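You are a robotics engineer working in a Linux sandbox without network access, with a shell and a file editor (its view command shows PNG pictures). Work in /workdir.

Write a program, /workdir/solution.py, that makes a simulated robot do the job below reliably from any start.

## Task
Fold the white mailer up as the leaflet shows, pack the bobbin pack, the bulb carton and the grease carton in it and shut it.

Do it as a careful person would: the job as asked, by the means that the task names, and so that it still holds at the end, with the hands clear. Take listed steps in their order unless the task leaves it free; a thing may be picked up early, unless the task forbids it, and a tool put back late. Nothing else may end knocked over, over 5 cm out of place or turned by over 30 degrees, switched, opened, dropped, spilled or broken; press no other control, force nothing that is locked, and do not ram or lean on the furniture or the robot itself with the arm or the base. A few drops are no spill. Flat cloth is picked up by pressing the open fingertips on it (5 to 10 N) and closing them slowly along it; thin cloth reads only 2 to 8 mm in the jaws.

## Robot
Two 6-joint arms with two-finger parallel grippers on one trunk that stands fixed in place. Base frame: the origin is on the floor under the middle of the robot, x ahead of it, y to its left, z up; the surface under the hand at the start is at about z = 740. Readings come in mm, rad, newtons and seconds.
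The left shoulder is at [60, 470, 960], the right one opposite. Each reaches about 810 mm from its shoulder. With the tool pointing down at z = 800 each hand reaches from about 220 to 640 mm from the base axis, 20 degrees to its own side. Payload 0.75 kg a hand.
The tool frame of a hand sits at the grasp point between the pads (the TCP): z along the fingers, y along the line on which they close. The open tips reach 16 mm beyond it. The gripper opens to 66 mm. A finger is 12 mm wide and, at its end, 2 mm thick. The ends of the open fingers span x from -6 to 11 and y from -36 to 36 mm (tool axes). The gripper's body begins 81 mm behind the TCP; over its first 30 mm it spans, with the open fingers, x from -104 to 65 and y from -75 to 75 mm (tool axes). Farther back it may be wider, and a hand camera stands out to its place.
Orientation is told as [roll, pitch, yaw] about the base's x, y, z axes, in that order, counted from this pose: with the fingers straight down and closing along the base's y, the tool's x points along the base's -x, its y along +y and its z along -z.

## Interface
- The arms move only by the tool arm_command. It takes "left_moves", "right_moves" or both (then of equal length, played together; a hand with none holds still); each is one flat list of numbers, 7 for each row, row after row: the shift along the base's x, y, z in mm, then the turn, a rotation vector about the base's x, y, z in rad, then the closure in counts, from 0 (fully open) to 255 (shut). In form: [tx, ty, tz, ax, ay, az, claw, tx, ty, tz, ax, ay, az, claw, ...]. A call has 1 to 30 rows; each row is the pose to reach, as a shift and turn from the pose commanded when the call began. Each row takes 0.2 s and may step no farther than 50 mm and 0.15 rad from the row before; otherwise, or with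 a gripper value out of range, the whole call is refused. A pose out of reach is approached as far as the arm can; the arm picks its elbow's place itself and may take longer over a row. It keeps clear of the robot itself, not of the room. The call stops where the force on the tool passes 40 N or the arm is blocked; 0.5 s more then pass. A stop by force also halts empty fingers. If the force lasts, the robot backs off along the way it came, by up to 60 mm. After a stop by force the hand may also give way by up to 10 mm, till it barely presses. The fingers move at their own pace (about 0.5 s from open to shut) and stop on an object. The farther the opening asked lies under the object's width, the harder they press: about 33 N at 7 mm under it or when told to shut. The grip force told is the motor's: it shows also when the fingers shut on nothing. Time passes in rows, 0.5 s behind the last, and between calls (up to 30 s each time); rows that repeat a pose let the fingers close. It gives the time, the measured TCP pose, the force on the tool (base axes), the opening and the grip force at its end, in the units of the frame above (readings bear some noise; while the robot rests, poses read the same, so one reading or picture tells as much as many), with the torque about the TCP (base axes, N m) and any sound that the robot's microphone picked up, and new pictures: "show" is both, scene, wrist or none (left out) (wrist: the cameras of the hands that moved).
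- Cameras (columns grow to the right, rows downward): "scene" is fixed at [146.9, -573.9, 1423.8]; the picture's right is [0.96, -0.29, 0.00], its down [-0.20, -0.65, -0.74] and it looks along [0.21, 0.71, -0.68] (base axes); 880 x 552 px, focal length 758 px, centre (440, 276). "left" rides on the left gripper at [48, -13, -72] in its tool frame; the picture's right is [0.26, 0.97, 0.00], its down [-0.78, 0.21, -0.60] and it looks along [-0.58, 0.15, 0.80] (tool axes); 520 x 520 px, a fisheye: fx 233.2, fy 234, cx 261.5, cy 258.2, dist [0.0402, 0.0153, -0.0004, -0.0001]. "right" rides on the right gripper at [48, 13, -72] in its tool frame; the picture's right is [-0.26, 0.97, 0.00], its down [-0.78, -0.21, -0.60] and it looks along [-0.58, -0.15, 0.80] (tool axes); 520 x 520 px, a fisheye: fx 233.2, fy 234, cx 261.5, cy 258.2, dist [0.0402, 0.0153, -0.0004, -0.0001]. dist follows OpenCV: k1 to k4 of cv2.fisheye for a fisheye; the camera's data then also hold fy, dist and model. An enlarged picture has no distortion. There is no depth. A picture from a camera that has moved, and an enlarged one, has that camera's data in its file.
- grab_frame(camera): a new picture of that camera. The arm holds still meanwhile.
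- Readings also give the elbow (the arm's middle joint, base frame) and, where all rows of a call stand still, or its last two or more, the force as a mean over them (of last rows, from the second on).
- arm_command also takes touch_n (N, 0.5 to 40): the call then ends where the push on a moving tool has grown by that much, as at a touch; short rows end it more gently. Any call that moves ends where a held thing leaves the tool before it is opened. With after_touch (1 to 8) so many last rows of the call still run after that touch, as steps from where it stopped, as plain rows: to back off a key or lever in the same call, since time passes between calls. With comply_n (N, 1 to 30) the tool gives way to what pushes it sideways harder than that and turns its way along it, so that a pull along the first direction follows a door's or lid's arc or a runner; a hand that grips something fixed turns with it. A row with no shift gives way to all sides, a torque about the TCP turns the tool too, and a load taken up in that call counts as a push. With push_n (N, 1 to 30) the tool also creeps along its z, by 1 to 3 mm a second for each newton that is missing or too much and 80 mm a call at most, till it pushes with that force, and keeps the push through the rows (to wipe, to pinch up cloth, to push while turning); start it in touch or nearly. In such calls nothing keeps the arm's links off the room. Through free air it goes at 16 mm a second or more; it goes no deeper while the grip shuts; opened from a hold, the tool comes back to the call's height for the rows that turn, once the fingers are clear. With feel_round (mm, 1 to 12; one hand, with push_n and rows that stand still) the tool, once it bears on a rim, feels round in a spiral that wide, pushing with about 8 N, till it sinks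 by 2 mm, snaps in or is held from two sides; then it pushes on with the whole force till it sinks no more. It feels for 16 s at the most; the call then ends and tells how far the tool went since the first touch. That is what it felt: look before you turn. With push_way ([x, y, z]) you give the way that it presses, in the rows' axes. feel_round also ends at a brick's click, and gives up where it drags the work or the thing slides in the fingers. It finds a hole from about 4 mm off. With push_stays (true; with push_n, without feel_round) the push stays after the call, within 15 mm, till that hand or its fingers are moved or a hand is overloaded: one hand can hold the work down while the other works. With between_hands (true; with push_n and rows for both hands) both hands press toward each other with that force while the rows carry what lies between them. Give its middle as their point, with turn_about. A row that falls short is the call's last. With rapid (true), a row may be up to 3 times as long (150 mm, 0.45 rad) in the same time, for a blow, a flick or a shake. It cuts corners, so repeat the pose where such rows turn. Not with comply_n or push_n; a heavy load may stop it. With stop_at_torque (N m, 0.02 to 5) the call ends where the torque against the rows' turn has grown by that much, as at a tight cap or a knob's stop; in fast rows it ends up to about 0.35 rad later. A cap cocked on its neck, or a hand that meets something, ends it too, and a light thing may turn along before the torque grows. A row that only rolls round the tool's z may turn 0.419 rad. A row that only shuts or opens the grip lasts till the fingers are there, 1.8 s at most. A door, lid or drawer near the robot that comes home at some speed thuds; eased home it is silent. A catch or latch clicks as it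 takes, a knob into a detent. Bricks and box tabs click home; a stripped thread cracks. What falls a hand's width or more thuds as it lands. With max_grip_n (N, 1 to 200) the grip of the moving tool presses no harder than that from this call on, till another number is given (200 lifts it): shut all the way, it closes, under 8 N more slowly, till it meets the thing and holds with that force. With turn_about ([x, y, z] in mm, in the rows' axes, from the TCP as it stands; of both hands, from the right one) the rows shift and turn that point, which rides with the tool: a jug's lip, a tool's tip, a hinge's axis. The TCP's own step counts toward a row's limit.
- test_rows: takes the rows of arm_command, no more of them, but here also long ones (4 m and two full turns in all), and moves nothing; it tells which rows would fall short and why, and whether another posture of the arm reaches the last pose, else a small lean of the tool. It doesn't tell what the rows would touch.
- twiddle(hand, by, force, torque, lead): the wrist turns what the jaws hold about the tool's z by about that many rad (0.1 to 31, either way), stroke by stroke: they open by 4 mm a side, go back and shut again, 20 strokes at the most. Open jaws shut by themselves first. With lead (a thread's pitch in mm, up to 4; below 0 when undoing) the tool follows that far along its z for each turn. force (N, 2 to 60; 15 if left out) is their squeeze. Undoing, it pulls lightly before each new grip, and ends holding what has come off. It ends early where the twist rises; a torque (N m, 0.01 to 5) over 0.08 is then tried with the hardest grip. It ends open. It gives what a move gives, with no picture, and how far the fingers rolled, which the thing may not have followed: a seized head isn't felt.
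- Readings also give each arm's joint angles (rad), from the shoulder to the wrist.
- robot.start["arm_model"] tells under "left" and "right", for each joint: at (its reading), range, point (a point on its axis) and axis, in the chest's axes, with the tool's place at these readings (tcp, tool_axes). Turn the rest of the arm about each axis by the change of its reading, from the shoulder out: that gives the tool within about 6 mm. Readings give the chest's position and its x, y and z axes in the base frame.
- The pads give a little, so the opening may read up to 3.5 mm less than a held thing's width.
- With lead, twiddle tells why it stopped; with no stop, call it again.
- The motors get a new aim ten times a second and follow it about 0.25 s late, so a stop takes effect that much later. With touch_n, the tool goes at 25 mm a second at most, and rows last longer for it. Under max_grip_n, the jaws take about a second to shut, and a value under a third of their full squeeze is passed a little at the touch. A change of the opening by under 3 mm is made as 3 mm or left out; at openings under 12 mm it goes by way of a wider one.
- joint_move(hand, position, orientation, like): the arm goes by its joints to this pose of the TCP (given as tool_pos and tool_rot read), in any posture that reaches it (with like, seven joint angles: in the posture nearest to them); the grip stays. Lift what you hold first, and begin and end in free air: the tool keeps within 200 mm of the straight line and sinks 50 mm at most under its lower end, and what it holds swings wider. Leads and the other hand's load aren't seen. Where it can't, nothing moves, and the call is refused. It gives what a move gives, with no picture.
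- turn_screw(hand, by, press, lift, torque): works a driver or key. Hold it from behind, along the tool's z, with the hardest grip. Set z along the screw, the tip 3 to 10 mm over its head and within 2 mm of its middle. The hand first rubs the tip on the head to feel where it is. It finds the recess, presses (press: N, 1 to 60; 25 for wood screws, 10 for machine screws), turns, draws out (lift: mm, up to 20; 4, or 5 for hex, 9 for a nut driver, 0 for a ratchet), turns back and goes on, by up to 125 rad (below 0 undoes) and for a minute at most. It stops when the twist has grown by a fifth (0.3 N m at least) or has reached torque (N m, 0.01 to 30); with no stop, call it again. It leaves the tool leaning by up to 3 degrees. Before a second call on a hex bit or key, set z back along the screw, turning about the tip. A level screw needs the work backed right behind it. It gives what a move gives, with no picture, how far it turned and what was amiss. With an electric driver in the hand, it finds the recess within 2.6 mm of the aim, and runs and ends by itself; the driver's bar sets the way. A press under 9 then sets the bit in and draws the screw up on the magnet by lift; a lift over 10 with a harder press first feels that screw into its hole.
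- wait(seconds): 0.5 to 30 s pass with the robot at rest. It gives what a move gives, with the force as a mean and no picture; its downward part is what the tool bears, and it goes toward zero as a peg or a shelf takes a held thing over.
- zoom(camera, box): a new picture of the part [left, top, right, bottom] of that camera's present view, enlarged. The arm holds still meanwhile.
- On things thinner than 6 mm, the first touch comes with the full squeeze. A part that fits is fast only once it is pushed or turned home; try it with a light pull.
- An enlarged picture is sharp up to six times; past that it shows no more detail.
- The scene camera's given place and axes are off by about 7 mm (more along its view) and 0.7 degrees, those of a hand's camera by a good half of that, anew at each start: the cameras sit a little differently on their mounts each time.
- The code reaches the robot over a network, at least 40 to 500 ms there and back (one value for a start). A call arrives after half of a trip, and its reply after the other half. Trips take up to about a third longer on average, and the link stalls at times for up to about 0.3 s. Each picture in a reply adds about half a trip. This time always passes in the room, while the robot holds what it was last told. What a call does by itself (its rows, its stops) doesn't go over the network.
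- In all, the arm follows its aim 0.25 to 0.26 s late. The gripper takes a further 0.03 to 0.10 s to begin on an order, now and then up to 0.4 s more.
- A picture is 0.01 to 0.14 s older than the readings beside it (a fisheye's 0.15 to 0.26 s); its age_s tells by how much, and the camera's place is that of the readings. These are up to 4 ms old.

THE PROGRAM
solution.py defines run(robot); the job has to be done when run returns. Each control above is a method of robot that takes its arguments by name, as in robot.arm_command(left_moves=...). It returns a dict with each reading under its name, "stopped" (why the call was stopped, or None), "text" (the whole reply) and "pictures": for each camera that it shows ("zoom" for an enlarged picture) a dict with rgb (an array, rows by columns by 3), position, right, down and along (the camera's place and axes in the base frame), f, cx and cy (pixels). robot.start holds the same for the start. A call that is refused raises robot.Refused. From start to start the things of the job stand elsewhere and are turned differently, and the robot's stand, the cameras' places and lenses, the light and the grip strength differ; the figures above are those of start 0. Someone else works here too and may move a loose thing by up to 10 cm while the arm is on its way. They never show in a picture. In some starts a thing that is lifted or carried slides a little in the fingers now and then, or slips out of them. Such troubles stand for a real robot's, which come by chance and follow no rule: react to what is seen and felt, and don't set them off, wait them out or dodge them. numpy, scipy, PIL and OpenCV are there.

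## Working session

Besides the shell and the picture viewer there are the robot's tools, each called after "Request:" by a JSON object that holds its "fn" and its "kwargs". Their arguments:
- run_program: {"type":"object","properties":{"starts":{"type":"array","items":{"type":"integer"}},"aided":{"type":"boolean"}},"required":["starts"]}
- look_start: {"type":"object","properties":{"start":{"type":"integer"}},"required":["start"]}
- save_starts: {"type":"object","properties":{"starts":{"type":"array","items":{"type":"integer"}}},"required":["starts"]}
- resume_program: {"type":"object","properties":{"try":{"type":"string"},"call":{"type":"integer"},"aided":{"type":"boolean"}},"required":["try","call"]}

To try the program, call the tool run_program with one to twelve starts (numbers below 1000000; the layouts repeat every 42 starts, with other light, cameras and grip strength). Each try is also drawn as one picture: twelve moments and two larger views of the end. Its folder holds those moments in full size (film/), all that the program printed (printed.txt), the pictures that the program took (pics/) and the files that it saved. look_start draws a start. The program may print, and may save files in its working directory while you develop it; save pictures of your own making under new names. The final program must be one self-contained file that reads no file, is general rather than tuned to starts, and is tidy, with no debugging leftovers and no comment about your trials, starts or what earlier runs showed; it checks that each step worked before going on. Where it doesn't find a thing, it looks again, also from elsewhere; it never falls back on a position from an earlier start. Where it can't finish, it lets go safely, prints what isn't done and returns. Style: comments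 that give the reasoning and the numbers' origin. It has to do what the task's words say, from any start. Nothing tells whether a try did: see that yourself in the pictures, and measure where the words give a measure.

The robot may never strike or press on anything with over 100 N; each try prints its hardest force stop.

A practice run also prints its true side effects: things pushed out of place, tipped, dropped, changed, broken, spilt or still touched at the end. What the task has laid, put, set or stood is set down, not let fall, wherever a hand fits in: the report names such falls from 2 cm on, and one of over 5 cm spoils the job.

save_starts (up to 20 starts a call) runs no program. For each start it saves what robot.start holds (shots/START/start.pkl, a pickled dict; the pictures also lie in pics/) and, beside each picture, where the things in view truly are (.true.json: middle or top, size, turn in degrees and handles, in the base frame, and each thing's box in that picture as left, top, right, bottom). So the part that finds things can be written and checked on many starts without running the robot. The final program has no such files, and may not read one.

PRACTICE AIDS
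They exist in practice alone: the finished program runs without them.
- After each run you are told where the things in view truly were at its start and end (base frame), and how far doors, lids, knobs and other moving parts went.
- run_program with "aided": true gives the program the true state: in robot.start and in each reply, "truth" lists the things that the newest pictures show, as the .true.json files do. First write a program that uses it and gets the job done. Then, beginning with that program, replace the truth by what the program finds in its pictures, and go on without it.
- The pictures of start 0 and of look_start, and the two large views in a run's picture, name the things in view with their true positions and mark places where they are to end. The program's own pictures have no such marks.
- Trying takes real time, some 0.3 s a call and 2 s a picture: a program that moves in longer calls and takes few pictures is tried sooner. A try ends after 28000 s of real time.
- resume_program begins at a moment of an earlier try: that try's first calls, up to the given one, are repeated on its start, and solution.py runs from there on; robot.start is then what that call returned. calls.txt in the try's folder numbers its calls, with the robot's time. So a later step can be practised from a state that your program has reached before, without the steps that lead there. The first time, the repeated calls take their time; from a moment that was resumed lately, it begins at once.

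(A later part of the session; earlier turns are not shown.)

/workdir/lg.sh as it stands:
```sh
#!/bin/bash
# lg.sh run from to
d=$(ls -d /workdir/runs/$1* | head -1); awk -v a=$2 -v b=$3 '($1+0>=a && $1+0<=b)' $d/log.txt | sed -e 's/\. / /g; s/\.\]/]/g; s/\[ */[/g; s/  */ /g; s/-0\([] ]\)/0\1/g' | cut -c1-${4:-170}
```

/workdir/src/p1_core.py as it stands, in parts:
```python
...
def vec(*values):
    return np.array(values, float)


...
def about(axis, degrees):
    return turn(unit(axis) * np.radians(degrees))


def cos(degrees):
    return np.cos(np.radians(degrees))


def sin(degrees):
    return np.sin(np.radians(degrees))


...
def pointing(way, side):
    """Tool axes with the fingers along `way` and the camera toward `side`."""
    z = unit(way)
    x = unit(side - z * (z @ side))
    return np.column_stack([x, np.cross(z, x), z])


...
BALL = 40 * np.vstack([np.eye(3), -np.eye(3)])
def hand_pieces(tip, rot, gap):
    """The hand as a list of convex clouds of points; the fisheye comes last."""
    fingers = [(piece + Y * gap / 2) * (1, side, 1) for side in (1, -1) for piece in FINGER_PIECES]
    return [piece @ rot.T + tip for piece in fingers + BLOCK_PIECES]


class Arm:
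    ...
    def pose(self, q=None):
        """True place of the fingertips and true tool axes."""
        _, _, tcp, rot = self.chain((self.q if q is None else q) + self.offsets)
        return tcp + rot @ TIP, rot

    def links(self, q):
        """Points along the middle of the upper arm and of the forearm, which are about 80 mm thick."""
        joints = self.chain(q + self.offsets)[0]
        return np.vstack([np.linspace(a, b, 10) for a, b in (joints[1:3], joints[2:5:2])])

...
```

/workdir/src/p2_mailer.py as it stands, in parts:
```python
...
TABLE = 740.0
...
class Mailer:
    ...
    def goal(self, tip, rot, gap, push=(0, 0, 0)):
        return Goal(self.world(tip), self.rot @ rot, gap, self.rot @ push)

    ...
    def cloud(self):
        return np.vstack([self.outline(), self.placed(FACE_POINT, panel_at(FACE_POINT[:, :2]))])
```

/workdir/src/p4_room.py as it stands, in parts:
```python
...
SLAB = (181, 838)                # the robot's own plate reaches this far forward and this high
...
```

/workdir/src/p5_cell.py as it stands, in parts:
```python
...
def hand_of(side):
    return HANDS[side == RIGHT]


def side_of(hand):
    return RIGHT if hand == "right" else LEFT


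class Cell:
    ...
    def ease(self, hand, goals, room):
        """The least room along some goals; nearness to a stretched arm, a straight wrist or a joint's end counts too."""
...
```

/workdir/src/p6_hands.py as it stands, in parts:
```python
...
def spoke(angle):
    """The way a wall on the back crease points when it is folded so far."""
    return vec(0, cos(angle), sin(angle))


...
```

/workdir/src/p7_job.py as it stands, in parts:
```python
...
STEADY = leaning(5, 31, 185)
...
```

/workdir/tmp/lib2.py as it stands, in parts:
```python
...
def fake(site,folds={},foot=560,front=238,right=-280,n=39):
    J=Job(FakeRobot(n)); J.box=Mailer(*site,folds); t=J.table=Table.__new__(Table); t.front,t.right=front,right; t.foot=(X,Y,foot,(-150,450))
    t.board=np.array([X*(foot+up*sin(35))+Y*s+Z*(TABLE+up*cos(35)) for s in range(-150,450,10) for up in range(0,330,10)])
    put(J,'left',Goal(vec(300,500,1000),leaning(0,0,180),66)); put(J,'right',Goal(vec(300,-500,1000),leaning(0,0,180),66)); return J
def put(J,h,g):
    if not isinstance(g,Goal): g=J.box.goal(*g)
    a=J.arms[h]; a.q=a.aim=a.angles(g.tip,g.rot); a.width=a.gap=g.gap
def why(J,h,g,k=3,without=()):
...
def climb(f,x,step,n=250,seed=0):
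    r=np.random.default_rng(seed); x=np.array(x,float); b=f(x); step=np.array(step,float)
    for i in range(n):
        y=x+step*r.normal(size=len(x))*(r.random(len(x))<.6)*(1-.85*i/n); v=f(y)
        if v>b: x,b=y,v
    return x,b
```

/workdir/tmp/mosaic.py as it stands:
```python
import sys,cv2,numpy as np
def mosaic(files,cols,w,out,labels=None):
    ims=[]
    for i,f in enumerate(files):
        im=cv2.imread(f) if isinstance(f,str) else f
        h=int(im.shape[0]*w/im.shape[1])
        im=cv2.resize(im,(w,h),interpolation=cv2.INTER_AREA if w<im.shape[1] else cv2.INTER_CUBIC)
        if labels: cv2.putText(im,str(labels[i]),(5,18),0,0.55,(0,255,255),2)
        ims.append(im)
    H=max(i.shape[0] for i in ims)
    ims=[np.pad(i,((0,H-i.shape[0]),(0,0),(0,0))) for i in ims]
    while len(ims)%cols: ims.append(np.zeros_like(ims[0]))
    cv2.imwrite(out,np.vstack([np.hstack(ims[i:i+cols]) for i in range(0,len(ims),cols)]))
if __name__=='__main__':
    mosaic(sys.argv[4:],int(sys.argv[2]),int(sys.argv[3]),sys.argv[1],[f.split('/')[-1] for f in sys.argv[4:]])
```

```bash
cd /workdir && cat src/p7_job.py
```

```text
# ---------------------------------------------------------------- the job

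EARS_SITE = vec(372, 110, -90)
WALL_SITES = {RIGHT: vec(371, 109, -90), LEFT: vec(385, 60, -85)}
PACKING_SITE = vec(385, 70, -62)
LID_SITE = vec(378, 15, -90)

STEADY = leaning(5, 31, 185)
FRONT_STROKE = [(35, -101, 10, -90, 9, 0, 30), (35, -87, 8, -90, 9, 0, 30), (35, -76, 21, -90, 9, 0, 30),
                (35, -64, 32, -90, 9, 0, 30), (35, -52, 39, -101, 10, 0, 30), (35, -40, 44, -110, 12, 0, 30),
                (35, -27, 44, -116, 13, 0, 30), (35, -17, 40, -121, 15, 0, 30), (35, -9, 34, -125, 17, 0, 30),
                (35, -3, 24, -125, 17, 0, 30)]
EAR_STROKES = {
    ("back ear", LEFT): [(114, 86, 10, 0, 40, -24, 0), (116, 73, 10, 0, 40, -24, 0), (117, 49, 14, -15, 40, -39, 0),
                         (103, 29, 18, -15, 40, -39, 0), (83, 21, 20, -15, 50, -63, 0), (68, 23, 20, -15, 50, -63, 0),
                         (54, 31, 19, -25, 50, -73, 0)],
    ("front ear", LEFT): [(114, -82, 11, -20, 40, -129, 0), (114, -68, 11, -20, 40, -129, 0),
                          (112, -43, 13, -20, 40, -129, 0), (101, -28, 15, -20, 40, -129, 0),
                          (85, -21, 17, -15, 40, -124, 0), (70, -22, 17, -15, 40, -124, 0),
                          (55, -30, 17, -15, 40, -124, 0)],
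    ("back ear", RIGHT): [(119, 84, 11, 13, 38, -20, 0), (121, 67, 12, 13, 38, -20, 0), (120, 46, 14, 6, 38, -16, 0),
                          (106, 26, 19, -1, 40, -12, 0), (86, 19, 21, -7, 44, -16, 0), (66, 22, 21, -11, 50, -24, 0),
                          (52, 30, 19, -14, 54, -30, 0)],
    ("front ear", RIGHT): [(106, -53, 13, -60, 8, 30, 30), (106, -46, 13, -60, 8, 30, 30), (100, -30, 16, -45, 8, 45, 30),
                           (85, -19, 18, -30, 9, 60, 30), (68, -18, 19, -15, 10, 75, 30), (54, -23, 19, 0, 12, 88, 30),
                           (39, -31, 19, 20, 16, 92, 30)],
}
WALL_STROKE = [(208, -15, 32, 6, 46, 0, 0), (175, -15, 38, 6, 46, 0, 0), (152, -15, 52, 7, 42, 10, 0),
               (135, -18, 64, 6, 33, 35, 0), (135, -29, 62, 0, 22, 70, 58), (110, -20, 62, -11, 15, 90, 58),
               (94, -20, 53, -23, 15, 90, 58), (66, -20, 48, -40, 15, 90, 45), (67, -20, 39, -51, 14, 90, 42),
               (69, -20, 25, -70, 12, 90, 35), (72, -20, 12, -90, 11, 90, 30)]
SLOTS = {"bobbin pack": (1, 0), "grease carton": (-44, 15), "bulb carton": (45, -15)}
LID_HINGE, LID_LENGTH = vec(0, 54, 54.5), 104.5


def back_push(angle, force=0):
    """Shut fingertips behind the back wall; the hand slants so that lid, wings and table stay clear of it."""
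    x, slant, rise, roll = (np.interp(angle, (45, 62, 75, 85, 95, 110, 125, 160), row) for row in (
        (-65, -65, -50, 0, 25, 25, 20, 5), (52, 47, 38, 30, 30, 24, 20, 18),
        (42, 33, 25, 20, 24, 40, 50, 72), (238, 240, 255, 260, 255, 250, 250, 265)))
    tip = vec(x, 54, CARD / 2) + np.interp(angle, (45, 80, 130, 160), (45, 55, 52, 46)) * spoke(angle) + 4 * spoke(angle - 90)
    return tip, pointing(sin(slant) * X - cos(slant) * spoke(rise), X) @ about(Z, roll), 0, force * spoke(angle + 100)


def crest(side, gap=0, lid=0, flap=0, push=0):
    """The pinch on the tuck flap, from one side, with lid and flap folded so far."""
    crease = LID_HINGE + LID_LENGTH * spoke(90 + lid)
    folded = about(X, lid + flap)
    return crease + folded @ (side * 42, 0, 28), folded @ pointing(-vec(side * sin(68), 0, cos(68)), Z), gap, -push * Z


def wing_push(side, angle, force=0):
    """One finger behind an upright lid's wing; the gap narrows so that the other finger misses the lid."""
    azimuth = np.interp(angle, (0, 120), (28, 0))
    rot = pointing(-vec(side * cos(azimuth) * cos(25), sin(azimuth) * cos(25), sin(25)), Z)
    normal = vec(side * sin(angle), cos(angle), 0)
    tip = vec(side * 72.3, 54, 107) + np.interp(angle, (0, 70), (26, 33)) * vec(side * cos(angle), -sin(angle), 0) + 1.5 * normal
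    gap = min(46, 55.5 - tip[1] + np.interp(angle, (100, 135), (12, 0))) if angle > 60 else 46
    return tip + gap / 2 * across(rot, Y), rot, gap, -force * np.interp(angle, (-10, 10, 110, 140), (0, 1, 1, 0)) * normal


def straddle(lid, flap, force=0):
    """One finger on the lid and one on the flap, astride their crease."""
    crease = LID_HINGE - 12 * X + LID_LENGTH * spoke(90 + lid)
    on_lid = crease - 18 * spoke(90 + lid) + 1.5 * spoke(lid)
    on_flap = crease + 25 * spoke(90 + lid + flap) + 1.5 * spoke(lid + flap)
    rot = pointing(np.cross(unit(on_lid - on_flap), X) - np.tan(np.radians(10)) * X, X)
    return (on_lid + on_flap) / 2, rot, np.linalg.norm(on_lid - on_flap), force * spoke(lid + flap + 180)


def backstop(y, force=0):
    return vec(-12, y, 42), leaning(146, 61, 235), 0, -force * Y


def lid_press(lid, gap=46, lean=-12, force=0):
    """The back finger on the lid, 20 mm from the flap's crease."""
    rot = pointing(-vec(0.18, -np.tan(np.radians(lean)), 1), X)
    tip = LID_HINGE - 10 * X + (LID_LENGTH - 20) * spoke(90 + lid) + 1.5 * spoke(lid)
    return tip - gap / 2 * across(rot, Y), rot, gap, -force * Z


class Job(Hands):
    """The leaflet's steps."""

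    def lay_out(self):
        """Choose where each fold is made, clear the cartons from there and bring the blank to the first place."""
        self.back_site = vec(max(318, self.table.front + 45), 115, -90)
        self.front_site = vec(max(378, self.table.front + 118), 110, -90)
        self.wing_site = self.back_site.copy()
        while self.table.before_leaflet(self.box.at(self.wing_site).outline()).min() < 16:
            self.wing_site[0] -= 2
        self.box = self.box.at(self.box.site - (0, 0, 360 * np.round((self.box.site[2] + 90) / 360)))
        for _ in range(10):
            free = self.free_ground()
            crowding = sorted((free(carton.cloud()).min(), name) for name, carton in self.cartons.items())
            if not any(self.shift(name, free) for room, name in crowding if room < -6):
                break
        self.withdraw("right")
        self.drag("left", (0, 10), [leaning(0, 0, camera) for camera in range(0, 360, 30)], self.wing_site)
        self.box = Mailer(*self.box.site)
        self.sittings.append((self.box, []))
        self.portray(7)

    def free_ground(self):
        """A function: how far points lie from the ground that the blank and the hands will sweep."""
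        sites = [*self.route(self.wing_site), *np.linspace(self.wing_site, self.front_site, 5)]
        swept = cKDTree(np.vstack([self.box.at(site).cloud()[::2] for site in sites]))
        near, far = self.wing_site[0], self.front_site[0]

        def free(points):
            beyond = np.maximum(near - points[..., 0], points[..., 0] - far)
            edge = 110 - np.interp(beyond, (65, 85, 115, 135), (212, 165, 165, 132))
            return np.minimum(swept.query(points, distance_upper_bound=100)[0] - 14, edge - points[..., 1])
        return free

    def steady(self, force, spot=(126, 0), favour=None):
        return self.hold("right", spot, STEADY, force, favour)

    def slide(self, site):
        self.drag("right", (124, 0), [STEADY], site)

    def lift_wing(self):
        """Raise the left wing by the friction of a fingertip that bears on its cut edge, and pinch it."""
        crease, span = vec(-72.3, 165, 0), 43.4
        rot = leaning(180, 9, -90)
        outer = across(rot, -X)

        def finger(radius, angle, up=0, spread=66, gap=0):
            return crease + radius * vec(-cos(angle), 0, sin(angle)) + up * Z - outer * spread / 2, rot, gap

        def height():
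            return (self.at("left") + outer * self.arms["left"].width / 2)[2]

        self.fly("left", finger(span + 6, 0, 60, gap=66))
        self.see("left")
        (spot, held, _), = self.choose("right", [[posed((50, 120, 12, a, 32, a + 180, 66))] for a in (0, -12, -25)], enough=8)
        self.hold("right", spot[:2], held, 22)
        self.see("left", "right")
        self.go("left", finger(span + 6, 0, 14, gap=66))
        self.settle("left", finger(span + 6, 0, 9, gap=66))
        heights = []
        for up in range(0, -19, -3):          # down till the table stops the finger
            self.go("left", finger(span + 6, 0, up, gap=66), pace=3, touching=True)
            heights.append(height())
            if len(heights) > 2 and heights[-3] - heights[-1] < 1.2:
                break
        for _ in range(2):
            self.go("left", *[finger(span + 6, 0, up)] * 2, touching=True, max_grip_n=4.5)
        radius = span + 2
        self.go("left", finger(radius, 0, up), pace=1.2, touching=True)
        while height() < heights[-1] + 4 and up < 16:
            up, radius = up + 1.5, max(radius - 0.8, span - 5)
            self.go("left", finger(radius, 0, up), touching=True)
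        angles = np.linspace(np.degrees(up / span) + 5, 50, 8)
        self.go("left", *[finger(span - 5, angle) for angle in angles], pace=3, touching=True)
        self.go("left", *[finger(span - 5, 50, gap=66)] * 2, finger(span + 8, 25, 0, 50, 50),
                finger(span + 8, 5, 0, 40, 40), max_grip_n=200)
        self.expect({("wing", LEFT): 28})
        self.see("left", "right", loose={("wing", LEFT): 20})
        if self.box.folds["wing", LEFT] < 12:
            self.go("left", finger(span + 8, 5, 50, 40, 40))
            self.unhold("right")
            return False
        self.go("left", *[finger(42, angle, -down, 40, 40) for angle, down in
                          ((25, 13), (35, 13), (45, 13), (60, 14), (75, 17), (90, 22))], pace=6, touching=True)
        self.go("left", *[self.wing_pinch(0, gap) for gap in (20, 0, 0)], pace=6, touching=True)
        self.expect({("wing", LEFT): 90})
        return True

    @staticmethod
    def wing_pinch(back, gap=0):
        rise = np.interp(back, (0, 45, 80, 100), (90, 125, 135, 138))
        tip = vec(-72.3, 54, CARD / 2) + 114 * spoke(back) + 16.5 * spoke(back + 90)
        return tip, pointing(-spoke(rise), spoke(rise + 90)), gap

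    def start_back_wall(self):
        """Swing lid and back wall up by the wing, far enough for fingers to get behind the wall."""
        for _ in range(4):
            if self.lift_wing():
                break
        else:
            raise Unfinished("the lid's wing does not come up")
        self.unhold("right", 14)
        goal, = self.choose("right", [[posed((45, y, 14, a, 32, 180, 0))] for y, a in ((-15, -20), (-10, -10), (-5, 0))])
        self.fly("right", goal)
        pressed = raised(goal, -11)
        self.go("right", pressed, (*pressed, -22 * Z), pace=4, touching=True)
        self.go("left", *[self.wing_pinch(angle) for angle in np.linspace(0, 96, 16)], pace=12, touching=True, max_grip_n=18)
        self.robot.wait(seconds=15)
        opened = self.wing_pinch(96, 40)
        self.go("left", opened, opened, backed(opened, 40), max_grip_n=200)
        self.expect({"back": 41, ("wing", LEFT): 52})
        self.unhold("right", 20)
        self.fly("left", posed((190, 20, 150, 0, 20, -90, 66), LEFT))
        self.see("left", "right", loose={"back": 15, "lid": 8, ("wing", LEFT): 15})
        if self.box.folds["back"] < 25:
            raise Unfinished("the back wall has not come up")

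    def nip_front_wall(self):
        """One finger pins the bottom, the other bears on the wall's cut edge; the hand then rolls over the first."""
        middle, force = vec(24, -78, 0), 22
        self.fly("left", (middle + 60 * Z, leaning(0, 0, 0), 66))
        self.see("left", "right")
        rot = self.hold("left", middle[:2], about(-X, -2.6) @ leaning(0, 0, 0), force, favour=Y)
        outer = across(rot, -Y)
        pin = middle + 1.5 * Z - 33 * outer

        def rolled(angle, gap, push):
            return pin + about(-X, angle) @ outer * 30.5, about(-X, angle) @ rot, gap, -push * Z

        self.go("left", *[rolled(0, 0, force)] * 4, touching=True, max_grip_n=8)
        self.go("left", *[rolled(angle, 0, force) for angle in np.linspace(4, 42, 11)], pace=3, touching=True)
        self.go("left", rolled(42, 66, force), rolled(42, 66, force), rolled(42, 66, 0), touching=True, max_grip_n=200)
        tip, leant, _, _ = rolled(42, 66, 0)
        self.go("left", (tip + (0, -6, 8), leant, 66), (middle + (0, -12, 45), rot, 66), pace=12)
        self.expect({"front": 22})
        self.see("left", "right", loose={"front": 15})

    def front_wall(self):
        self.slide(self.front_site)
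        self.fly("right", (vec(190, 0, 70), STEADY, 66))
        for _ in range(4):
            if self.box.folds["front"] < 12:
                self.nip_front_wall()
        if self.box.folds["front"] < 12:
            raise Unfinished("the front wall does not come off the table")
        self.steady(28, favour=-Y)
        self.see("left", "right")
        stroke = [posed(row) for row in FRONT_STROKE]
        self.go("left", raised(stroke[0], 27), stroke[0])
        self.go("left", *stroke[1:], pace=6, touching=True)
        self.robot.wait(seconds=15)
        self.go("left", *[raised(goal, 3) for goal in stroke[:3:-1]], raised(stroke[2], 55), pace=10)
        self.expect({"front": 85})
        self.see("left", "right", loose={"front": 15})
        self.unhold("right", 20)

    def finish_back_wall(self):
        self.withdraw("left")
        self.slide(self.back_site)
        self.steady(30, (150, 0))
        start = back_push(36)
        self.fly("left", (start[0] + (-90, 18, 32), *start[1:3]))
        self.see("left", "right")
        self.go("left", start)
        self.go("left", *[back_push(angle) for angle in np.linspace(40, 130, 16)], pace=8, touching=True)
        self.go("left", *[back_push(angle) for angle in np.linspace(120, 72, 6)], pace=15)
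        self.expect({"back": 70})
        self.see("right", loose={"back": 15})
        self.go("left", *[back_push(angle, np.interp(angle, (110, 150), (0, 13))) for angle in np.linspace(72, 150, 14)],
                pace=8, touching=True)
        self.robot.wait(seconds=20)
        self.go("left", *[back_push(angle) for angle in np.linspace(140, 80, 10)], pace=15)
        end = back_push(78)
        self.go("left", (end[0] + (-60, 12, 21), *end[1:3]))
        self.expect({"back": 88})
        self.fly("left", raised(posed(EAR_STROKES["back ear", LEFT][0], LEFT), 70))
        self.see("left", "right", loose={"back": 12})
        self.unhold("right", 20)

    def ear(self, name):
        side = name[1]
        hand, stroke = hand_of(side), [posed(row, side) for row in EAR_STROKES[name]]
        self.fly(hand, backed(stroke[0], 60))
        self.see(*HANDS)
        self.go(hand, backed(stroke[0], 60), stroke[0])
        self.go(hand, *stroke[1:], pace=6, touching=True)
        self.robot.wait(seconds=8)
        self.go(hand, *stroke[-2:2:-1], backed(stroke[3], 60), pace=10)
        self.expect({name: 80})
        self.see(*HANDS, loose={name: 15})

    def ears(self):
        self.withdraw("left")
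        self.slide(EARS_SITE)
        self.steady(26)
        self.ear(("back ear", LEFT))
        self.ear(("front ear", LEFT))
        self.unhold("right")
        self.hold("left", (-125, 0), leaning(175, 28, -5), 25)
        self.ear(("back ear", RIGHT))
        self.ear(("front ear", RIGHT))
        self.unhold("left")

    def flatten_wing(self):
        """Push the left wing back, out of the side wall's way."""
        self.go("right", handle(RIGHT, push=15), touching=True)
        start, middle, end = (posed((x, y, z, 0, 30, 0, 0), LEFT) for x, y, z in ((95, 5, 115), (100, 55, 115), (100, 125, 100)))
        self.fly("left", start)
        self.go("left", middle, end, pace=8, touching=True)
        self.robot.wait(seconds=5)
        self.go("left", middle, posed((150, 20, 130, 0, 30, 0, 0), LEFT))
        self.expect({("wing", LEFT): 5})
        self.see("left", loose={("wing", LEFT): 15})
        self.go("right", handle(RIGHT), touching=True)

    def roll_wall(self, side):
        hand, other = hand_of(side), hand_of(-side)
        stroke = [posed(row, side) for row in WALL_STROKE]
        self.carry(-side, WALL_SITES[side], 8)
        self.fly(hand, posed((235, -15, 90, *WALL_STROKE[0][3:]), side))
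        self.see(hand)
        self.go(other, handle(-side, up=12, roll=12), pace=8, touching=True)
        self.go(hand, posed((225, -15, 60, *WALL_STROKE[0][3:]), side), stroke[0])
        self.go(hand, stroke[1], pace=5, touching=True)
        self.rig.move(**{hand: [self.box.goal(*stroke[2])] * 2,
                         other: [self.box.goal(*handle(-side, up=2)), self.box.goal(*handle(-side, push=12))]},
                      pace=5, touching=True)
        self.go(hand, *stroke[3:6], pace=6, touching=True)
        self.go(hand, *stroke[6:], pace=6, touching=True)
        self.expect({("outer", side): 90, ("top", side): 90, ("inner", side): 90})

    def lock_wall(self, side):
        hand, arm = hand_of(side), self.arms[hand_of(side)]
        for height in (12, 16, 19, 22, 25):
            pinch = posed((80, -20, height, -90, 11, 90, 0), side)
            self.go(hand, *[pinch] * 4, touching=True, max_grip_n=15)
            if arm.width < 11:
                break
        tip, rot = self.at(hand), pinch[1]
        for force, grip in ((5, 15), (15, 15), (25, 15), (15, 8)):
            self.go(hand, *[(tip, rot, 0, -force * Z)] * 4, touching=True, max_grip_n=grip)
        self.go(hand, (tip, rot, 0), touching=True)
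        self.go(hand, (tip, rot, 30), (tip, rot, 30), backed((tip, rot, 30), 60), pace=10, max_grip_n=200)
        top = posed((77, -18, 57, 0, 0, 50, 0), side)
        self.go(hand, raised(top, 25))
        self.see(hand, loose={("outer", side): 6, ("top", side): 10, ("inner", side): 15})
        self.go(hand, raised(top, 7))
        self.settle(hand, raised(top, 7))
        self.go(hand, (*top, -30 * Z), touching=True)
        self.go(hand, top, raised(top, 35))

    def side_wall(self, side):
        self.withdraw(hand_of(side))
        self.grab(-side)
        if side == LEFT:
            self.flatten_wing()
        self.roll_wall(side)
        self.lock_wall(side)
        if side == LEFT:
            self.withdraw("left")
            self.carry(RIGHT, PACKING_SITE)
        self.let_go(-side)

    def slot_goal(self, name, up):
        x, tilt = SLOTS[name]
        size = self.cartons[name].size
        height = CARD + max(7, size[2] / 2 - 1) + abs(sin(tilt)) * size[0] / 2 + 1
        rot = about(Y, tilt) @ leaning(-90, PACKING_LEAN, 90)
        return self.box.goal(vec(x + 0.008 * tilt * up, 4, height + up), rot, 0)

    def pack(self, name):
        for _ in range(8):
            carton = self.cartons[name]
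            options = [(min(3, self.grasp_ease(hand, carton, grasp, self.gauge(hand, [name]))), hand, grasp)
                       for hand in HANDS[::-1] for grasp in ((PACKING_LEAN, 1, 1), (PACKING_LEAN, -1, 1))]
            ease, hand, grasp = max(options, key=lambda option: option[0])
            if ease < -2:
                box = cKDTree(self.box.cloud() * (1, 1, 0))
                if not self.shift(name, lambda points: box.query(points * (1, 1, 0))[0] - 45):
                    raise Unfinished(f"the {name} lies where no hand can take it")
                continue
            self.withdraw(hand_of(-side_of(hand)))
            self.travel(hand, self.slot_goal(name, 80)._replace(gap=66))
            self.see(hand)
            if self.pick(hand, name, grasp):
                if self.put(hand, name, grasp, self.slot_goal(name, 70), self.slot_goal(name, 0)):
                    x, y, _ = self.box.world((SLOTS[name][0], 4, 0))
                    del self.cartons[name]
                    return
                self.find_cartons([name])
        raise Unfinished(f"the {name} is not packed")

    def pack_all(self):
        for name in SLOTS:
            self.pack(name)
        self.withdraw("left")
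        self.grab(RIGHT)
        self.carry(RIGHT, LID_SITE, 3)
        self.let_go(RIGHT)

    def take_flap(self, side):
        hand = hand_of(side)
        self.fly(hand, backed(crest(side, 36), 60))
        self.see(hand)
        self.go(hand, backed(crest(side, 36), 45), crest(side, 36), pace=10, max_grip_n=200)
        self.settle(hand, crest(side, 36))
        self.go(hand, *[crest(side)] * 4, crest(side, push=6), touching=True)

    def leave_flap(self, side, lid=0, flap=0):
        hand, opened = hand_of(side), crest(side, 34, lid, flap)
        self.go(hand, crest(side, 0, lid, flap), touching=True)
        self.go(hand, opened, opened, backed(opened, 100), pace=12)

    def fold_wing(self, side):
        hand, start = hand_of(side), wing_push(side, -35)
        aside = vec(side, 0, 0.3)
        self.fly(hand, (start[0] + 50 * aside, *start[1:3]))
        self.go(hand, start)
        self.see(hand)
        self.sweep({hand: [wing_push(side, angle, 4) for angle in np.linspace(-20, 152, 18)]})
        self.robot.wait(seconds=15)
        end = wing_push(side, 75)
        self.go(hand, *[wing_push(side, angle) for angle in np.linspace(152, 75, 7)], (end[0] + 100 * aside, *end[1:3]), pace=10)
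        self.expect({("wing", side): 88})
        self.see(hand, loose={("wing", side): 12})

    def wings(self):
        self.take_flap(LEFT)
        self.fold_wing(RIGHT)
        self.take_flap(RIGHT)
        self.leave_flap(LEFT)
        self.fold_wing(LEFT)

    def prefold(self):
        self.fly("left", (vec(-190, 90, 110), backstop(0)[1], 0))
        self.go("right", *[crest(RIGHT, 0, 0, angle, 5) for angle in np.linspace(0, 84, 9)], pace=6, touching=True)
        self.robot.wait(seconds=8)
        self.sweep({"right": [crest(RIGHT, 0, 56 * t, 84 - 30 * t, 3) for t in np.linspace(0, 1, 9)]})
        self.robot.wait(seconds=12)
        self.go("right", *[crest(RIGHT, 0, 56 - 24 * t, 54 - 6 * t) for t in np.linspace(0, 1, 5)], pace=6, touching=True)
        self.leave_flap(RIGHT, 32, 48)
        self.expect({"lid": 31, "flap": 44})
        self.see(*HANDS, loose={"lid": 10, "flap": 12})

    def shut(self):
        lid, flap = self.box.folds["lid"], self.box.folds["flap"]
        self.fly("left", (vec(-98, 87, 63), *backstop(0)[1:3]))
        self.go("left", backstop(67))
        self.settle("left", backstop(67))
        self.go("left", backstop(54), pace=3, touching=True)
        self.see(*HANDS)
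        behind = self.at("left")[1]
        first = straddle(58, flap + 3)

        def lowering(angle):
            return first[0] + LID_LENGTH * (spoke(90 + angle) - spoke(148)), *first[1:3]

        self.fly("right", raised(lowering(lid), 40))
        self.go("right", raised(lowering(lid), 12))
        self.see("right")
        self.sweep({"right": [lowering(angle) for angle in np.linspace(lid, 58, 6)]})
        marks = [(58, flap + 3), (57, 75), (57, 95), (57, 112), (58, 113), (65, 111), (73, 105)]
        path = [(*at, np.interp(at[1], (50, 110), (0, 5))) for a, b in zip(marks, marks[1:]) for at in np.linspace(a, b, 4)[1:]]
        self.sweep({"right": [straddle(*at) for at in path], "left": [backstop(behind, at[2]) for at in path]}, pace=5)
        self.go("left", backstop(behind + 5), (vec(-68, 75, 54), *backstop(0)[1:3]))
        self.go("right", lid_press(73, 36, 25), lid_press(74, 46, 5), lid_press(75), pace=4, touching=True)
        for angle, force in ((80, 2), (85, 2), (90, 2), (91, 5), (91, 10), (91, 15)):
            self.go("right", lid_press(angle, force=force), pace=4, touching=True)
        self.robot.wait(seconds=5)
        self.go("right", lid_press(90), raised(lid_press(90), 50), pace=6)
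        self.expect({"lid": 90, "flap": 90})
        self.see(*HANDS, loose={"lid": 8})
        for hand in HANDS:
            self.withdraw(hand)
```

```bash
cd /workdir && cat dev/d2.py dev/r.py && cat tmp/lib2.py && cat tmp/t10.py
```

```text
import pickle, os, time
np.set_printoptions(precision=1, suppress=True, linewidth=160)
TN={'front':'front wall','back':'back wall','lid':'lid','flap':'tuck flap'}
for _s,_w in((-1,'left'),(1,'right')):
    for _k,_n in (('front ear','front ear'),('back ear','back ear'),('outer','outer wall'),('top','wall top'),('inner','inner wall'),('wing','lid wing')): TN[_k,_s]=_w+' '+_n
def sh(k): return k if isinstance(k,str) else ''.join(w[0] for w in k[0].split())+'LR'[k[1]>0]
class Counted:
    def __init__(s,robot,n): s.r,s.n,s.truth,s.log=robot,n,{},[]; s.note(robot.start)
    def note(s,r):
        for t in r.get('truth') or []: s.truth[t['name']]=t
    def __getattr__(s,k):
        f=getattr(s.r,k)
        if k in('start','Refused'): return f
        def g(**kw):
            s.n+=1; r=f(**kw); s.note(r)
            if r.get('stopped') or r.get('heard') or 'out of reach' in r['text']: print(f"  !{s.n} {(r.get('stopped') or '')[:40]} {r.get('heard') or ''} {'reach' if 'out of reach' in r['text'] else ''}")
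            if k=='arm_command':
                import sys; fr=sys._getframe(1)
                while fr.f_back and fr.f_code.co_name in('move','go','settle','fly','travel','sweep','<listcomp>'): fr=fr.f_back
                J=s.job; hs=[h for h in HANDS if h+'_moves' in kw]; J.rig.note(r); m=s.truth.get('white mailer')
                s.log.append(f"{s.n} {fr.f_code.co_name} "+' '.join(f"{h[0]}{J.at(h) if J.box else ''} g{J.arms[h].width:.0f} F{np.round(J.arms[h].force@(J.box.rot if J.box else np.eye(3)))}" for h in hs)+(f" {np.round(J.tsite()-J.box.site)} t{m['tilt']} "+J.tf() if m and J.box else ''))
            return r
        return g
class Dev(Job):
    TRUTH=True; gauge_=None
    def tfolds(s): return {k:s.robot.truth['white mailer '+n]['now'] for k,n in TN.items() if 'white mailer '+n in s.robot.truth}
    def tf(s): return ' '.join(f'{sh(k)}{v:.0f}' for k,v in s.tfolds().items() if abs(v)>1.5)
    def tsite(s):
        t=s.robot.truth['white mailer']; site=vec(*t['centre'][:2],t['yaw'])
        if s.gauge_ is not None:
            a,b=Mailer(*s.gauge_[0]),Mailer(*s.gauge_[1]); site=vec(*b.world(a.local(vec(*site[:2],TABLE)))[:2],site[2]+b.site[2]-a.site[2])
        site[2]+=360*np.round((s.box.site[2]-site[2])/360); return site
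    def portray(s,n):
        super().portray(n)
        if 'white mailer' in s.robot.truth: s.gauge_=None; s.gauge_=(s.tsite(),s.box.site); print('  cal',s.box.site,s.box.site-s.gauge_[0],round(s.blur,2),[len(m) for _,m in s.sittings])
    def see(s,*hands,**k):
        guess=s.box; n0=s.robot.n; look=s.rig.look; V=[]
        def rec(h):
            v=look(h); V.append((h,v.picture,{n:(a.q.copy(),a.width) for n,a in s.arms.items()})); return v
        s.rig.look=rec
        try: r=super().see(*hands,**k)
        finally: del s.rig.look
        if 'white mailer' not in s.robot.truth: return r
        import sys; tag=sys._getframe(1).f_code.co_name; T=s.tfolds(); ts=s.tsite()
        s.dump.append(dict(tag=tag,n=n0,V=V,cal={h:(a.offsets,a.mount) for h,a in s.arms.items()},guess=(guess.site,guess.folds),k=k,true=(ts,T)))
        s.robot.log.append(f"{n0} SEE {tag} err {s.box.site-ts} "+' '.join(f'{sh(n)}{s.box.folds[n]:.0f}/{v:.0f}' for n,v in T.items() if abs(s.box.folds[n]-v)>4))
        if s.TRUTH: s.box=Mailer(*ts,{**guess.folds,**T})
        return r
def stages(robot,steps,resume=None,truth=True):
    J=Dev.__new__(Dev)
    if resume:
        d=pickle.load(open(resume,'rb')); robot=Counted(robot,d.pop('n')); robot.truth={**d.pop('truth'),**robot.truth}; J.rig=Rig.__new__(Rig); J.rig.robot=J.robot=robot; J.rig.reply=robot.start; J.rig.clicks=d.pop('clicks',0); J.arms=J.rig.arms={}
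        for n,v in d.pop('arms').items(): J.arms[n]=Arm.__new__(Arm); J.arms[n].__dict__.update(v)
        b=d.pop('box'); J.box=Mailer(*b[0],b[1]); J.table=Table.__new__(Table); J.table.__dict__.update(d.pop('table')); J.cartons={n:Carton(*c) for n,c in d.pop('cartons').items()}; st=d.pop('start'); J.sittings=[]; J.__dict__.update(d)
    else: robot=Counted(robot,0); J.__init__(robot); st=robot.start
    robot.job=J; J.dump=[]; J.TRUTH=truth; st={k:v for k,v in st.items()}
    try:
        for step in steps:
            name,*args=step if isinstance(step,tuple) else (step,); t0=time.time(); tag=name+''.join(map(str,args)); robot.log.append('== '+tag)
            getattr(J,name)(*args)
            d={k:v for k,v in J.__dict__.items() if k not in('rig','robot','arms','box','table','cartons','sittings','dump','TRUTH','fit')}
            pickle.dump(dict(d,n=robot.n,truth=robot.truth,start=st,arms={n:dict(a.__dict__) for n,a in J.arms.items()},box=(J.box.site,J.box.folds),table=J.table.__dict__,cartons={n:tuple(c) for n,c in J.cartons.items()}),open(tag+'.pkl','wb'))
            print('==',tag,robot.n,f'{time.time()-t0:.0f}s',np.round(J.box.site),J.tf())
    except Unfinished as e: print('UNFINISHED',robot.n,e,J.tf())
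    finally:
        pickle.dump((st,J.dump),open('sees.pkl','wb')); open('log.txt','w').write('\n'.join(robot.log))
ALL=['survey','lay_out','start_back_wall','front_wall','finish_back_wall','ears',('side_wall',1),('side_wall',-1),'pack_all','wings','prefold','shut']
def run(robot): stages(robot,ALL)
import sys,glob,json,pickle,time
sys.path.insert(0,'/workdir/tmp')
for _f in sorted(glob.glob('/workdir/src/p[0-9]_*.py')): exec(compile(open(_f).read(),_f,'exec'))
from mosaic import mosaic
np.set_printoptions(precision=1, suppress=True, linewidth=170)
def start(n): return pickle.load(open(f'/workdir/shots/{n}/start.pkl','rb'))
def things(n): return {t['name']:t for k in('scene','left','right') for t in json.load(open(f'/workdir/shots/{n}/pics/000_{k}.true.json'))['things']}
def dots(im,uv,col,sc=1,r=1):
    for u in uv:
        if np.isfinite(u).all() and np.abs(u).max()<5000: cv2.circle(im,(int((u[0]+.5)*sc*16-8),int((u[1]+.5)*sc*16-8)),r*16,col,-1,cv2.LINE_AA,4)
def overlay(v,m,sc=1,cam=None):
    im=(v.rgb[:,:,::-1]*230).clip(0,255).astype('u1'); im[v.open==0,0]|=96; im=cv2.resize(im,None,fx=sc,fy=sc)
    cam=cam or v.camera(); n,p,a,_=seen_edges(v,cam,m); f,s,k=find_edges(v,cam,p,a,3); u=v.project(p,cam); dots(im,u[f],(0,200,0),sc); dots(im,u[~f],(0,0,255),sc); return im
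def load_views(fn):
    st,D=pickle.load(open(fn,'rb')); arms={h:Arm(h,st) for h in HANDS}; V=[]
    for h,pic,S,truth in D:
        for n,s in S.items(): arms[n].q,arms[n].width=s[:2]
        v=View(pic,arms[h],arms.values()); v.truth={t['name']:t for t in truth}; v.lag=S[h][2]; V.append(v)
    return st,arms,V
def tsite(T): t=T['white mailer']; return Mailer(*t['centre'][:2],t['yaw'])
def start_views(n):
    st=start(n); arms={h:Arm(h,st) for h in HANDS}; c=pickle.load(open('/workdir/tmp/startcal.pkl','rb'))[n]
    for h in HANDS: arms[h].offsets,arms[h].mount=c[0][h]
    return arms,[View(st['pictures'][h],arms[h],arms.values()) for h in HANDS],Mailer(*c[1])

import os
def calibrated(fn,arms,V):
    c=f'/workdir/runs/{fn}/cal.pkl'
    if not os.path.exists(c):
        m=tsite(V[0].truth); M=[locate([v],m,24,6,loose=FLAT,wobble=3).matches[0] for v in V]; m,rms=calibrate(arms,[(m,M)]); pickle.dump(({h:(a.offsets,a.mount) for h,a in arms.items()},m.site),open(c,'wb'))
    d,s=pickle.load(open(c,'rb'))
    for h in HANDS: arms[h].offsets,arms[h].mount=d[h]
    return Mailer(*s)
class FakeRobot:
    def __init__(s,n=39): s.start=start(n)
def fake(site,folds={},foot=560,front=238,right=-280,n=39):
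    J=Job(FakeRobot(n)); J.box=Mailer(*site,folds); t=J.table=Table.__new__(Table); t.front,t.right=front,right; t.foot=(X,Y,foot,(-150,450))
    t.board=np.array([X*(foot+up*sin(35))+Y*s+Z*(TABLE+up*cos(35)) for s in range(-150,450,10) for up in range(0,330,10)])
    put(J,'left',Goal(vec(300,500,1000),leaning(0,0,180),66)); put(J,'right',Goal(vec(300,-500,1000),leaning(0,0,180),66)); return J
def put(J,h,g):
    if not isinstance(g,Goal): g=J.box.goal(*g)
    a=J.arms[h]; a.q=a.aim=a.angles(g.tip,g.rot); a.width=a.gap=g.gap
def why(J,h,g,k=3,without=()):
    if not isinstance(g,Goal): g=J.box.goal(*g)
    a=J.arms[h]; o=J.arms[hand_of(-side_of(h))]
    try: q=a.angles(g.tip,g.rot)
    except Unfinished as e: return 'UNREACHABLE'
    names=['f+']*4+['f-']*4+['rail','d405','motor','eye']; P=hand_pieces(0,np.eye(3),g.gap); L=np.concatenate([[n]*len(p) for n,p in zip(names,P)]+[['arm']*8]); own=np.vstack(P)
    W=np.vstack([own@g.rot.T+g.tip,a.links(q)[12:]]); need=np.r_[np.clip(-.13*own[:,2]-1,0,14),[55]*8]; dep=np.r_[-own[:,2],[300]*8]; out=[]
    C={str(n):J.box.placed(FACE_POINT[m],np.full(m.sum(),i)) for i,n in enumerate(NAMES) for m in[panel_at(FACE_POINT[:,:2])==i] if m.any() and 'mailer' not in without}; C['leaf']=J.table.board; C.update({n:c.cloud() for n,c in J.cartons.items() if n not in without})
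    D={n:cKDTree(c).query(W)[0] for n,c in C.items()}; D['table']=W[:,2]-TABLE+4; s=W[:,::2]-SLAB; D['slab']=np.linalg.norm(s.clip(0),axis=1)+s.max(1).clip(None,0)
    D['other']=cKDTree(np.vstack(hand_pieces(*o.pose(),o.width)+[BALL+p for p in o.links(o.q)])).query(W)[0]-12
    for n,d in D.items():
        v=np.where(dep>14,d-need,99); i=v.argmin(); out.append((v[i],f"{L[i]}@{dep[i]:.0f}-{n}"))
    out+=[((REACH+10-a.span(q))/2,'span'),(60*(q[4]-.25),'q5'),(60*min((q-a.limits[:,0]).min(),(a.limits[:,1]-q).min()),'limit')]
    return ' | '.join(f"{n}:{v:.0f}" for v,n in sorted(out)[:k]).replace("'","").replace(', ',',')
def climb(f,x,step,n=250,seed=0):
    r=np.random.default_rng(seed); x=np.array(x,float); b=f(x); step=np.array(step,float)
    for i in range(n):
        y=x+step*r.normal(size=len(x))*(r.random(len(x))<.6)*(1-.85*i/n); v=f(y)
        if v>b: x,b=y,v
    return x,b
from lib2 import *
def B(th,r,x,slant,rise,roll): return vec(x,54,1.5)+r*spoke(th)+4*spoke(th-90),pointing(sin(slant)*X-cos(slant)*spoke(rise),X)@about(Z,roll),0
prev=vec(-55,50,40,240)
for th,r in((36,76),(45,75),(55,72),(65,68),(75,63),(85,58),(100,53),(115,50),(130,48)):
    rooms=[]
    for w,dt in((42,0),(60,-4)):
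        J=fake((318,115,-90),{'back':max(38,th+dt),'front':87,('wing',-1):w},foot=560); put(J,'right',(vec(122,0,3),STEADY,66)); rooms.append(J.gauge('left'))
    room=lambda q,g:min(r_(q,g) for r_ in rooms)
    f=lambda v:8*min(3.5,J.ease('left',[J.box.goal(*B(th,r,*v))],room))+.25*min(v[0],25)-.004*((v-prev)**2*(.3,1,1,1)).sum()
    v,b=climb(f,prev,(10,6,6,10),300); prev=v; print(th,r,v.round(),round(J.ease('left',[J.box.goal(*B(th,r,*v))],room),1),why(J,'left',B(th,r,*v)))
```

```bash
cd /workdir && ./lg.sh 084 200 250 200
```

```text
200 front_wall l[34.5 -100.9 11 ] g30 F[1 2 4] [0 0 0] t0 front18 back39 wL52
201 front_wall l[41.6 -13 31.6] g31 F[-17 -17 19] [0 0 0] t0 front137 back39 wL52 feR-10
203 front_wall l[33.8 -78.2 75 ] g30 F[2 2 -5] [0 0 0] t0 front87 back39 feL-9 wL52 feR-9
203 SEE front_wall err [-0.4 -0.4 -0.2] feL0/-9 feR1/-9
206 unhold r[126.3 0.3 24.3] g66 F[-7 7 -6] [-1 -2 0] t0 front87 back39 feL-9 wL52 feR-9
207 withdraw l[-144.8 -63.8 142.1] g51 F[6 5 -1] [-1 -2 0] t0 front87 back39 feL-9 wL52 feR-9
208 withdraw l[-273.4 -54.4 190.8] g66 F[2 6 -1] [-1 -2 0] t0 front87 back39 feL-9 wL52 feR-9
209 drag r[123.1 -0.2 56 ] g66 F[1 -1 -6] [-1 -2 0] t0 front87 back39 feL-9 wL52 feR-9
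209 SEE drag err [-0.6 -0.3 -0.4] 
211 hold r[123.4 -0.1 13.7] g66 F[-3 1 4] [0 0 0] t0 front87 back39 feL-9 wL52 feR-9
212 hold r[123.2 -0.1 5.5] g66 F[0 1 16] [0 1 0] t0 front87 back39 feL-9 wL52 feR-9
213 drag r[117.7 -56.2 5.6] g66 F[-4 13 18] [-53 6 -2] t0 front87 back40 feL-9 wL52 feR-9
214 drag r[115.1 -64.2 5.7] g66 F[-2 13 17] [-60 9 -2] t0 front87 back40 feL-9 wL52 feR-9
215 drag r[113.7 -67.1 5.4] g66 F[-2 13 17] [-63 9 -2] t0 front87 back40 feL-9 wL52 feR-9
216 drag r[124.3 0.9 5.4] g66 F[2 -3 20] [3 0 -2] t0 front87 back40 feL-9 wL52 feR-9
217 unhold r[126.2 1.6 54.5] g66 F[-1 2 -5] [2 -3 -2] t0 front87 back40 feL-9 wL52 feR-9
217 SEE drag err [-0.5 0.7 0.1] 
219 hold r[151.7 -1.1 11.4] g66 F[-3 1 3] [0 0 0] t0 front87 back40 feL-9 wL52 feR-9
220 hold r[148.3 0.6 5.5] g66 F[-2 1 28] [1 2 1] t0 front87 back40 feL-9 wL52 feR-9
221 hold r[148.5 0.4 5.6] g66 F[-1 -1 23] [0 2 1] t0 front87 back40 feL-9 wL52 feR-9
222 hold r[148.6 0.5 5.5] g66 F[1 0 25] [0 2 1] t0 front87 back40 feL-9 wL52 feR-9
223 finish_back_wall l[-203.9 64.4 115.8] g28 F[1 -8 2] [0 2 1] t0 front87 back40 feL-9 wL51 feR-9
224 finish_back_wall l[-154.4 110.6 56.9] g0 F[-1 -7 3] [0 2 1] t0 front87 back40 feL-9 wL51 feR-9
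224 SEE finish_back_wall err [0 -1.2 -0.6] 
227 finish_back_wall l[-68.1 94.6 24.2] g0 F[-5 -9 5] [0 0 0] t0 front87 back43 feL-9 wL51 feR-9
228 finish_back_wall l[20.7 54.9 60.5] g0 F[4 13 -1] [-1 -17 0] t30 front87 back53 lid2 feL-9 wL95 feR-9 oR3 tR15 iR12
229 finish_back_wall l[9.9 50.1 57.1] g0 F[1 18 4] [-8 -15 2] t29 front87 back77 feL-9 wL102 feR-9 beR-2 oR3 tR16 iR10
230 finish_back_wall l[-51.6 74 50.2] g0 F[4 13 -7] [-8 -1 2] t9 front87 back46 feL-9 wL57 feR-9 tR7
230 SEE finish_back_wall err [-1.1 1.2 -0.1] back71/46 wL51/57 tR-1/7
232 finish_back_wall l[12.1 54 57.9] g0 F[2 19 3] [-2 -15 1] t30 front87 back70 feL-9 wL102 feR-9 oR3 tR21 iR7
233 finish_back_wall l[-6.4 48.7 41 ] g0 F[-9 16 20] [-11 -7 4] t23 front87 back95 feL-9 wL103 feR-9 beR-2 oR3 tR20
235 finish_back_wall l[3.6 60.8 56.2] g0 F[-5 -11 6] [-15 -14 5] t30 front95 back40 lid-2 feL-9 wL67 feR-10 oR8 tR16 iR7
236 finish_back_wall l[-25.4 66.8 53.9] g0 F[5 13 -8] [-16 -1 5] t10 front95 back48 feL-9 wL60 feR-10 tR8
237 finish_back_wall l[-93.6 80.8 75.5] g0 F[4 11 -7] [-16 1 5] t0 front95 back52 feL-9 wL60 feR-10 oR-2 tR2
238 finish_back_wall l[-109.8 85 78.8] g0 F[1 9 -4] [-16 1 5] t0 front95 back52 feL-9 wL60 feR-10 oR-2 tR2
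239 finish_back_wall l[-113.3 85.8 81 ] g0 F[1 6 -6] [-16 1 5] t0 front95 back52 feL-9 wL60 feR-10 oR-2 tR2
239 SEE finish_back_wall err [11.4 1.7 -5.2] front87/95 back84/52 tR7/2
242 unhold r[151.2 -3.9 23.4] g66 F[-3 4 -5] [-1 -2 0] t0 front95 back51 feL-9 wL60 feR-10 tR6
243 withdraw l[-239.1 70.2 173.4] g56 F[2 6 -1] [-1 -2 0] t0 front86 back51 feL-9 wL60 feR-10 tR6
244 withdraw l[-260.4 64.2 189.9] g66 F[2 7 0] [-1 -2 0] t0 front86 back51 feL-9 wL60 feR-10 tR6
245 drag r[121.4 2.5 58.4] g66 F[2 0 -5] [-1 -2 0] t0 front86 back51 feL-9 wL60 feR-10 tR6
245 SEE drag err [-0.5 0.7 -0.7] front95/86
247 hold r[125.4 -0.4 12.4] g66 F[-1 0 3] [0 0 0] t0 front86 back51 feL-9 wL60 feR-10 tR6
248 hold r[121.7 1.6 5.6] g66 F[-2 2 17] [1 2 0] t0 front86 back51 feL-9 wL60 feR-10 tR6
249 hold r[122.3 1.4 5.4] g66 F[0 -2 14] [1 1 -1] t0 front86 back51 feL-9 wL60 feR-10 tR6
250 hold r[122.4 1.3 5.4] g66 F[0 1 18] [1 1 -1] t0 front86 back51 feL-9 wL60 feR-10 tR6
```

```bash
cd /workdir && cat >> tmp/lib2.py <<'E'
def gauge2(J,h,skip=14,without=()):
    a=J.arms[h]; o=J.arms[hand_of(-side_of(h))]
    tree=cKDTree(np.vstack([J.box.cloud(),J.table.board]+[c.cloud() for n,c in J.cartons.items() if n not in without]))
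    partner=cKDTree(np.vstack(hand_pieces(*o.pose(),o.width)+[BALL+p for p in o.links(o.q)]))
    def room(q,gap):
        tip,rot=a.pose(q); own=np.vstack(hand_pieces(0,np.eye(3),gap)); own=own[own[:,2]<-skip]
        P=np.vstack([own@rot.T+tip,a.links(q)[12:]]); need=np.r_[np.clip(-.13*own[:,2]-1,0,14),[55]*8]; s=P[:,::2]-SLAB
        return (np.minimum.reduce([tree.query(P,distance_upper_bound=90)[0],P[:,2]-TABLE+4,partner.query(P,distance_upper_bound=110)[0]-12,np.linalg.norm(s.clip(0),axis=1)+s.max(1).clip(None,0)])-need).min()
    return room
E
cat > tmp/t10.py <<'E'
from lib2 import *
def B(th,r,x,slant,rise,roll): return vec(x,54,1.5)+r*spoke(th)+4*spoke(th-90),pointing(sin(slant)*X-cos(slant)*spoke(rise),X)@about(Z,roll),0
prev=vec(-55,50,40,240)
for th,r in((36,72),(45,71),(55,68),(65,65),(75,61),(85,57),(100,53),(115,50),(130,48)):
    rooms=[]
    for w,dt in((42,0),(60,-4)):
        J=fake((318,115,-90),{'back':max(38,th+dt),'front':87,('wing',-1):w},foot=560); put(J,'right',(vec(122,0,3),STEADY,66)); rooms.append(gauge2(J,'left'))
    room=lambda q,g:min(r_(q,g) for r_ in rooms)
    f=lambda v:8*min(3,J.ease('left',[J.box.goal(*B(th,r,*v))],room))+.25*min(v[0],25)-.004*((v-prev)**2*(.3,1,1,1)).sum()
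    v,b=climb(f,prev,(10,6,6,10),400); prev=v; print(th,r,v.round(),round(J.ease('left',[J.box.goal(*B(th,r,*v))],room),1),why(J,'left',B(th,r,*v)))
E
python3 tmp/t10.py; sed -n 1,60p dev/e13.py | cut -c1-220
```

```text
36 72 [-70.  52.  36. 242.] 3.1 eye@88-table:4 | f+@22-(wing,-1):5 | f+@22-lid:6
45 71 [-69.  56.  35. 244.] 3.2 f+@22-(wing,-1):4 | eye@88-table:7 | f+@22-lid:9
55 68 [-65.  56.  26. 245.] 3.0 f-@22-(wing,-1):3 | f+@22-lid:3 | eye@88-table:6
65 65 [-62.  58.  24. 247.] 3.1 f-@22-(wing,-1):3 | f+@22-lid:5 | eye@88-table:6
75 61 [-58.  59.  21. 249.] 3.1 f-@22-(wing,-1):3 | f-@22-lid:4 | eye@88-table:4
85 57 [-53.  52.  21. 249.] 3.1 f-@22-lid:3 | f-@22-(wing,-1):3 | f-@22-back:4
100 53 [ 25.  43.  19. 249.] 3.0 eye@88-table:3 | rail@90-lid:4 | rail@90-(wing,-1):6
115 50 [ 25.  41.  22. 251.] 3.2 eye@88-table:3 | rail@90-(back ear,-1):7 | f-@22-back:7
130 48 [ 26.  40.  27. 252.] 3.2 eye@88-table:3 | rail@90-(back ear,-1):6 | f-@22-back:6
def rad(t): return vec(0,np.cos(np.radians(t)),np.sin(np.radians(t)))
def backA(J):
    J.keys=[('wing',-1),'back','lid']
    p0=J.at('right'); J.go('right',(p0+12*Z,leaning(32,0,-X),66),pace=6); J.hold('right',45,-15,30,up=25,back=-12,gap=0); print(J.rig.arms['right'].force)
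    def A(th,gap=0):
        el=np.interp(th,(0,45,80,100,112),(90,125,135,138,140)); return folded('lid',(-72.3,168,18),{'back':th}),pointing(-rad(el),rad(el+90)),gap
    for t0,t1 in ((0,40),(40,75),(75,96)):
        J.go('left',*[A(t) for t in np.linspace(t0,t1,6)],pace=12,touching=True,max_grip_n=18); J.rep(t1,'left')
    J.robot.wait(seconds=15)
    p,R,_=A(96); J.go('left',(p,R,40),(p,R,40),(p-40*R[:,2],R,40),max_grip_n=200); J.rep('free','left')
    J.go('left',([-200,20,150],leaning(-20,0,-Y),0))
    p0=J.at('right'); J.go('right',(p0+12*Z,leaning(30,-12,-X),0),pace=6)
def backB(J):
    J.keys=[('wing',-1),'back','lid',('back ear',-1)]
    J.hold('right',125,-15,30,up=25,F=25); print(J.rig.arms['right'].force); J.see()
    def B(th,off=0):
        lam=np.interp(th,(60,90,130,172),(35,30,20,15)); el=np.interp(th,(60,90,130,172),(33,40,65,80))
        b=-np.sin(np.radians(lam))*X+np.cos(np.radians(lam))*rad(el)
        return vec(np.interp(th,(80,105),(-60,10)),54,1.5)+43*rad(th)+4*rad(th-90)+off*b,pointing(-b,X)@about(Z,250),0
    J.go('left',([-200,160,110],B(50)[1],0),B(42,70),B(42))
    for t0,t1 in ((45,80),(80,105),(105,130),(130,176)):
        J.go('left',*[B(t) for t in np.linspace(t0,t1,6)],pace=8,touching=True); J.rep(t1,'left')
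    J.rig.look('scene')
    J.go('left',*[B(t) for t in np.linspace(170,85,10)],pace=15); J.go('left',(vec(-200,130,120),B(85)[1],0)); J.rep('free','left')
def run(robot): stages(robot,'/workdir/dev/wing.pkl',backA,backB)
```

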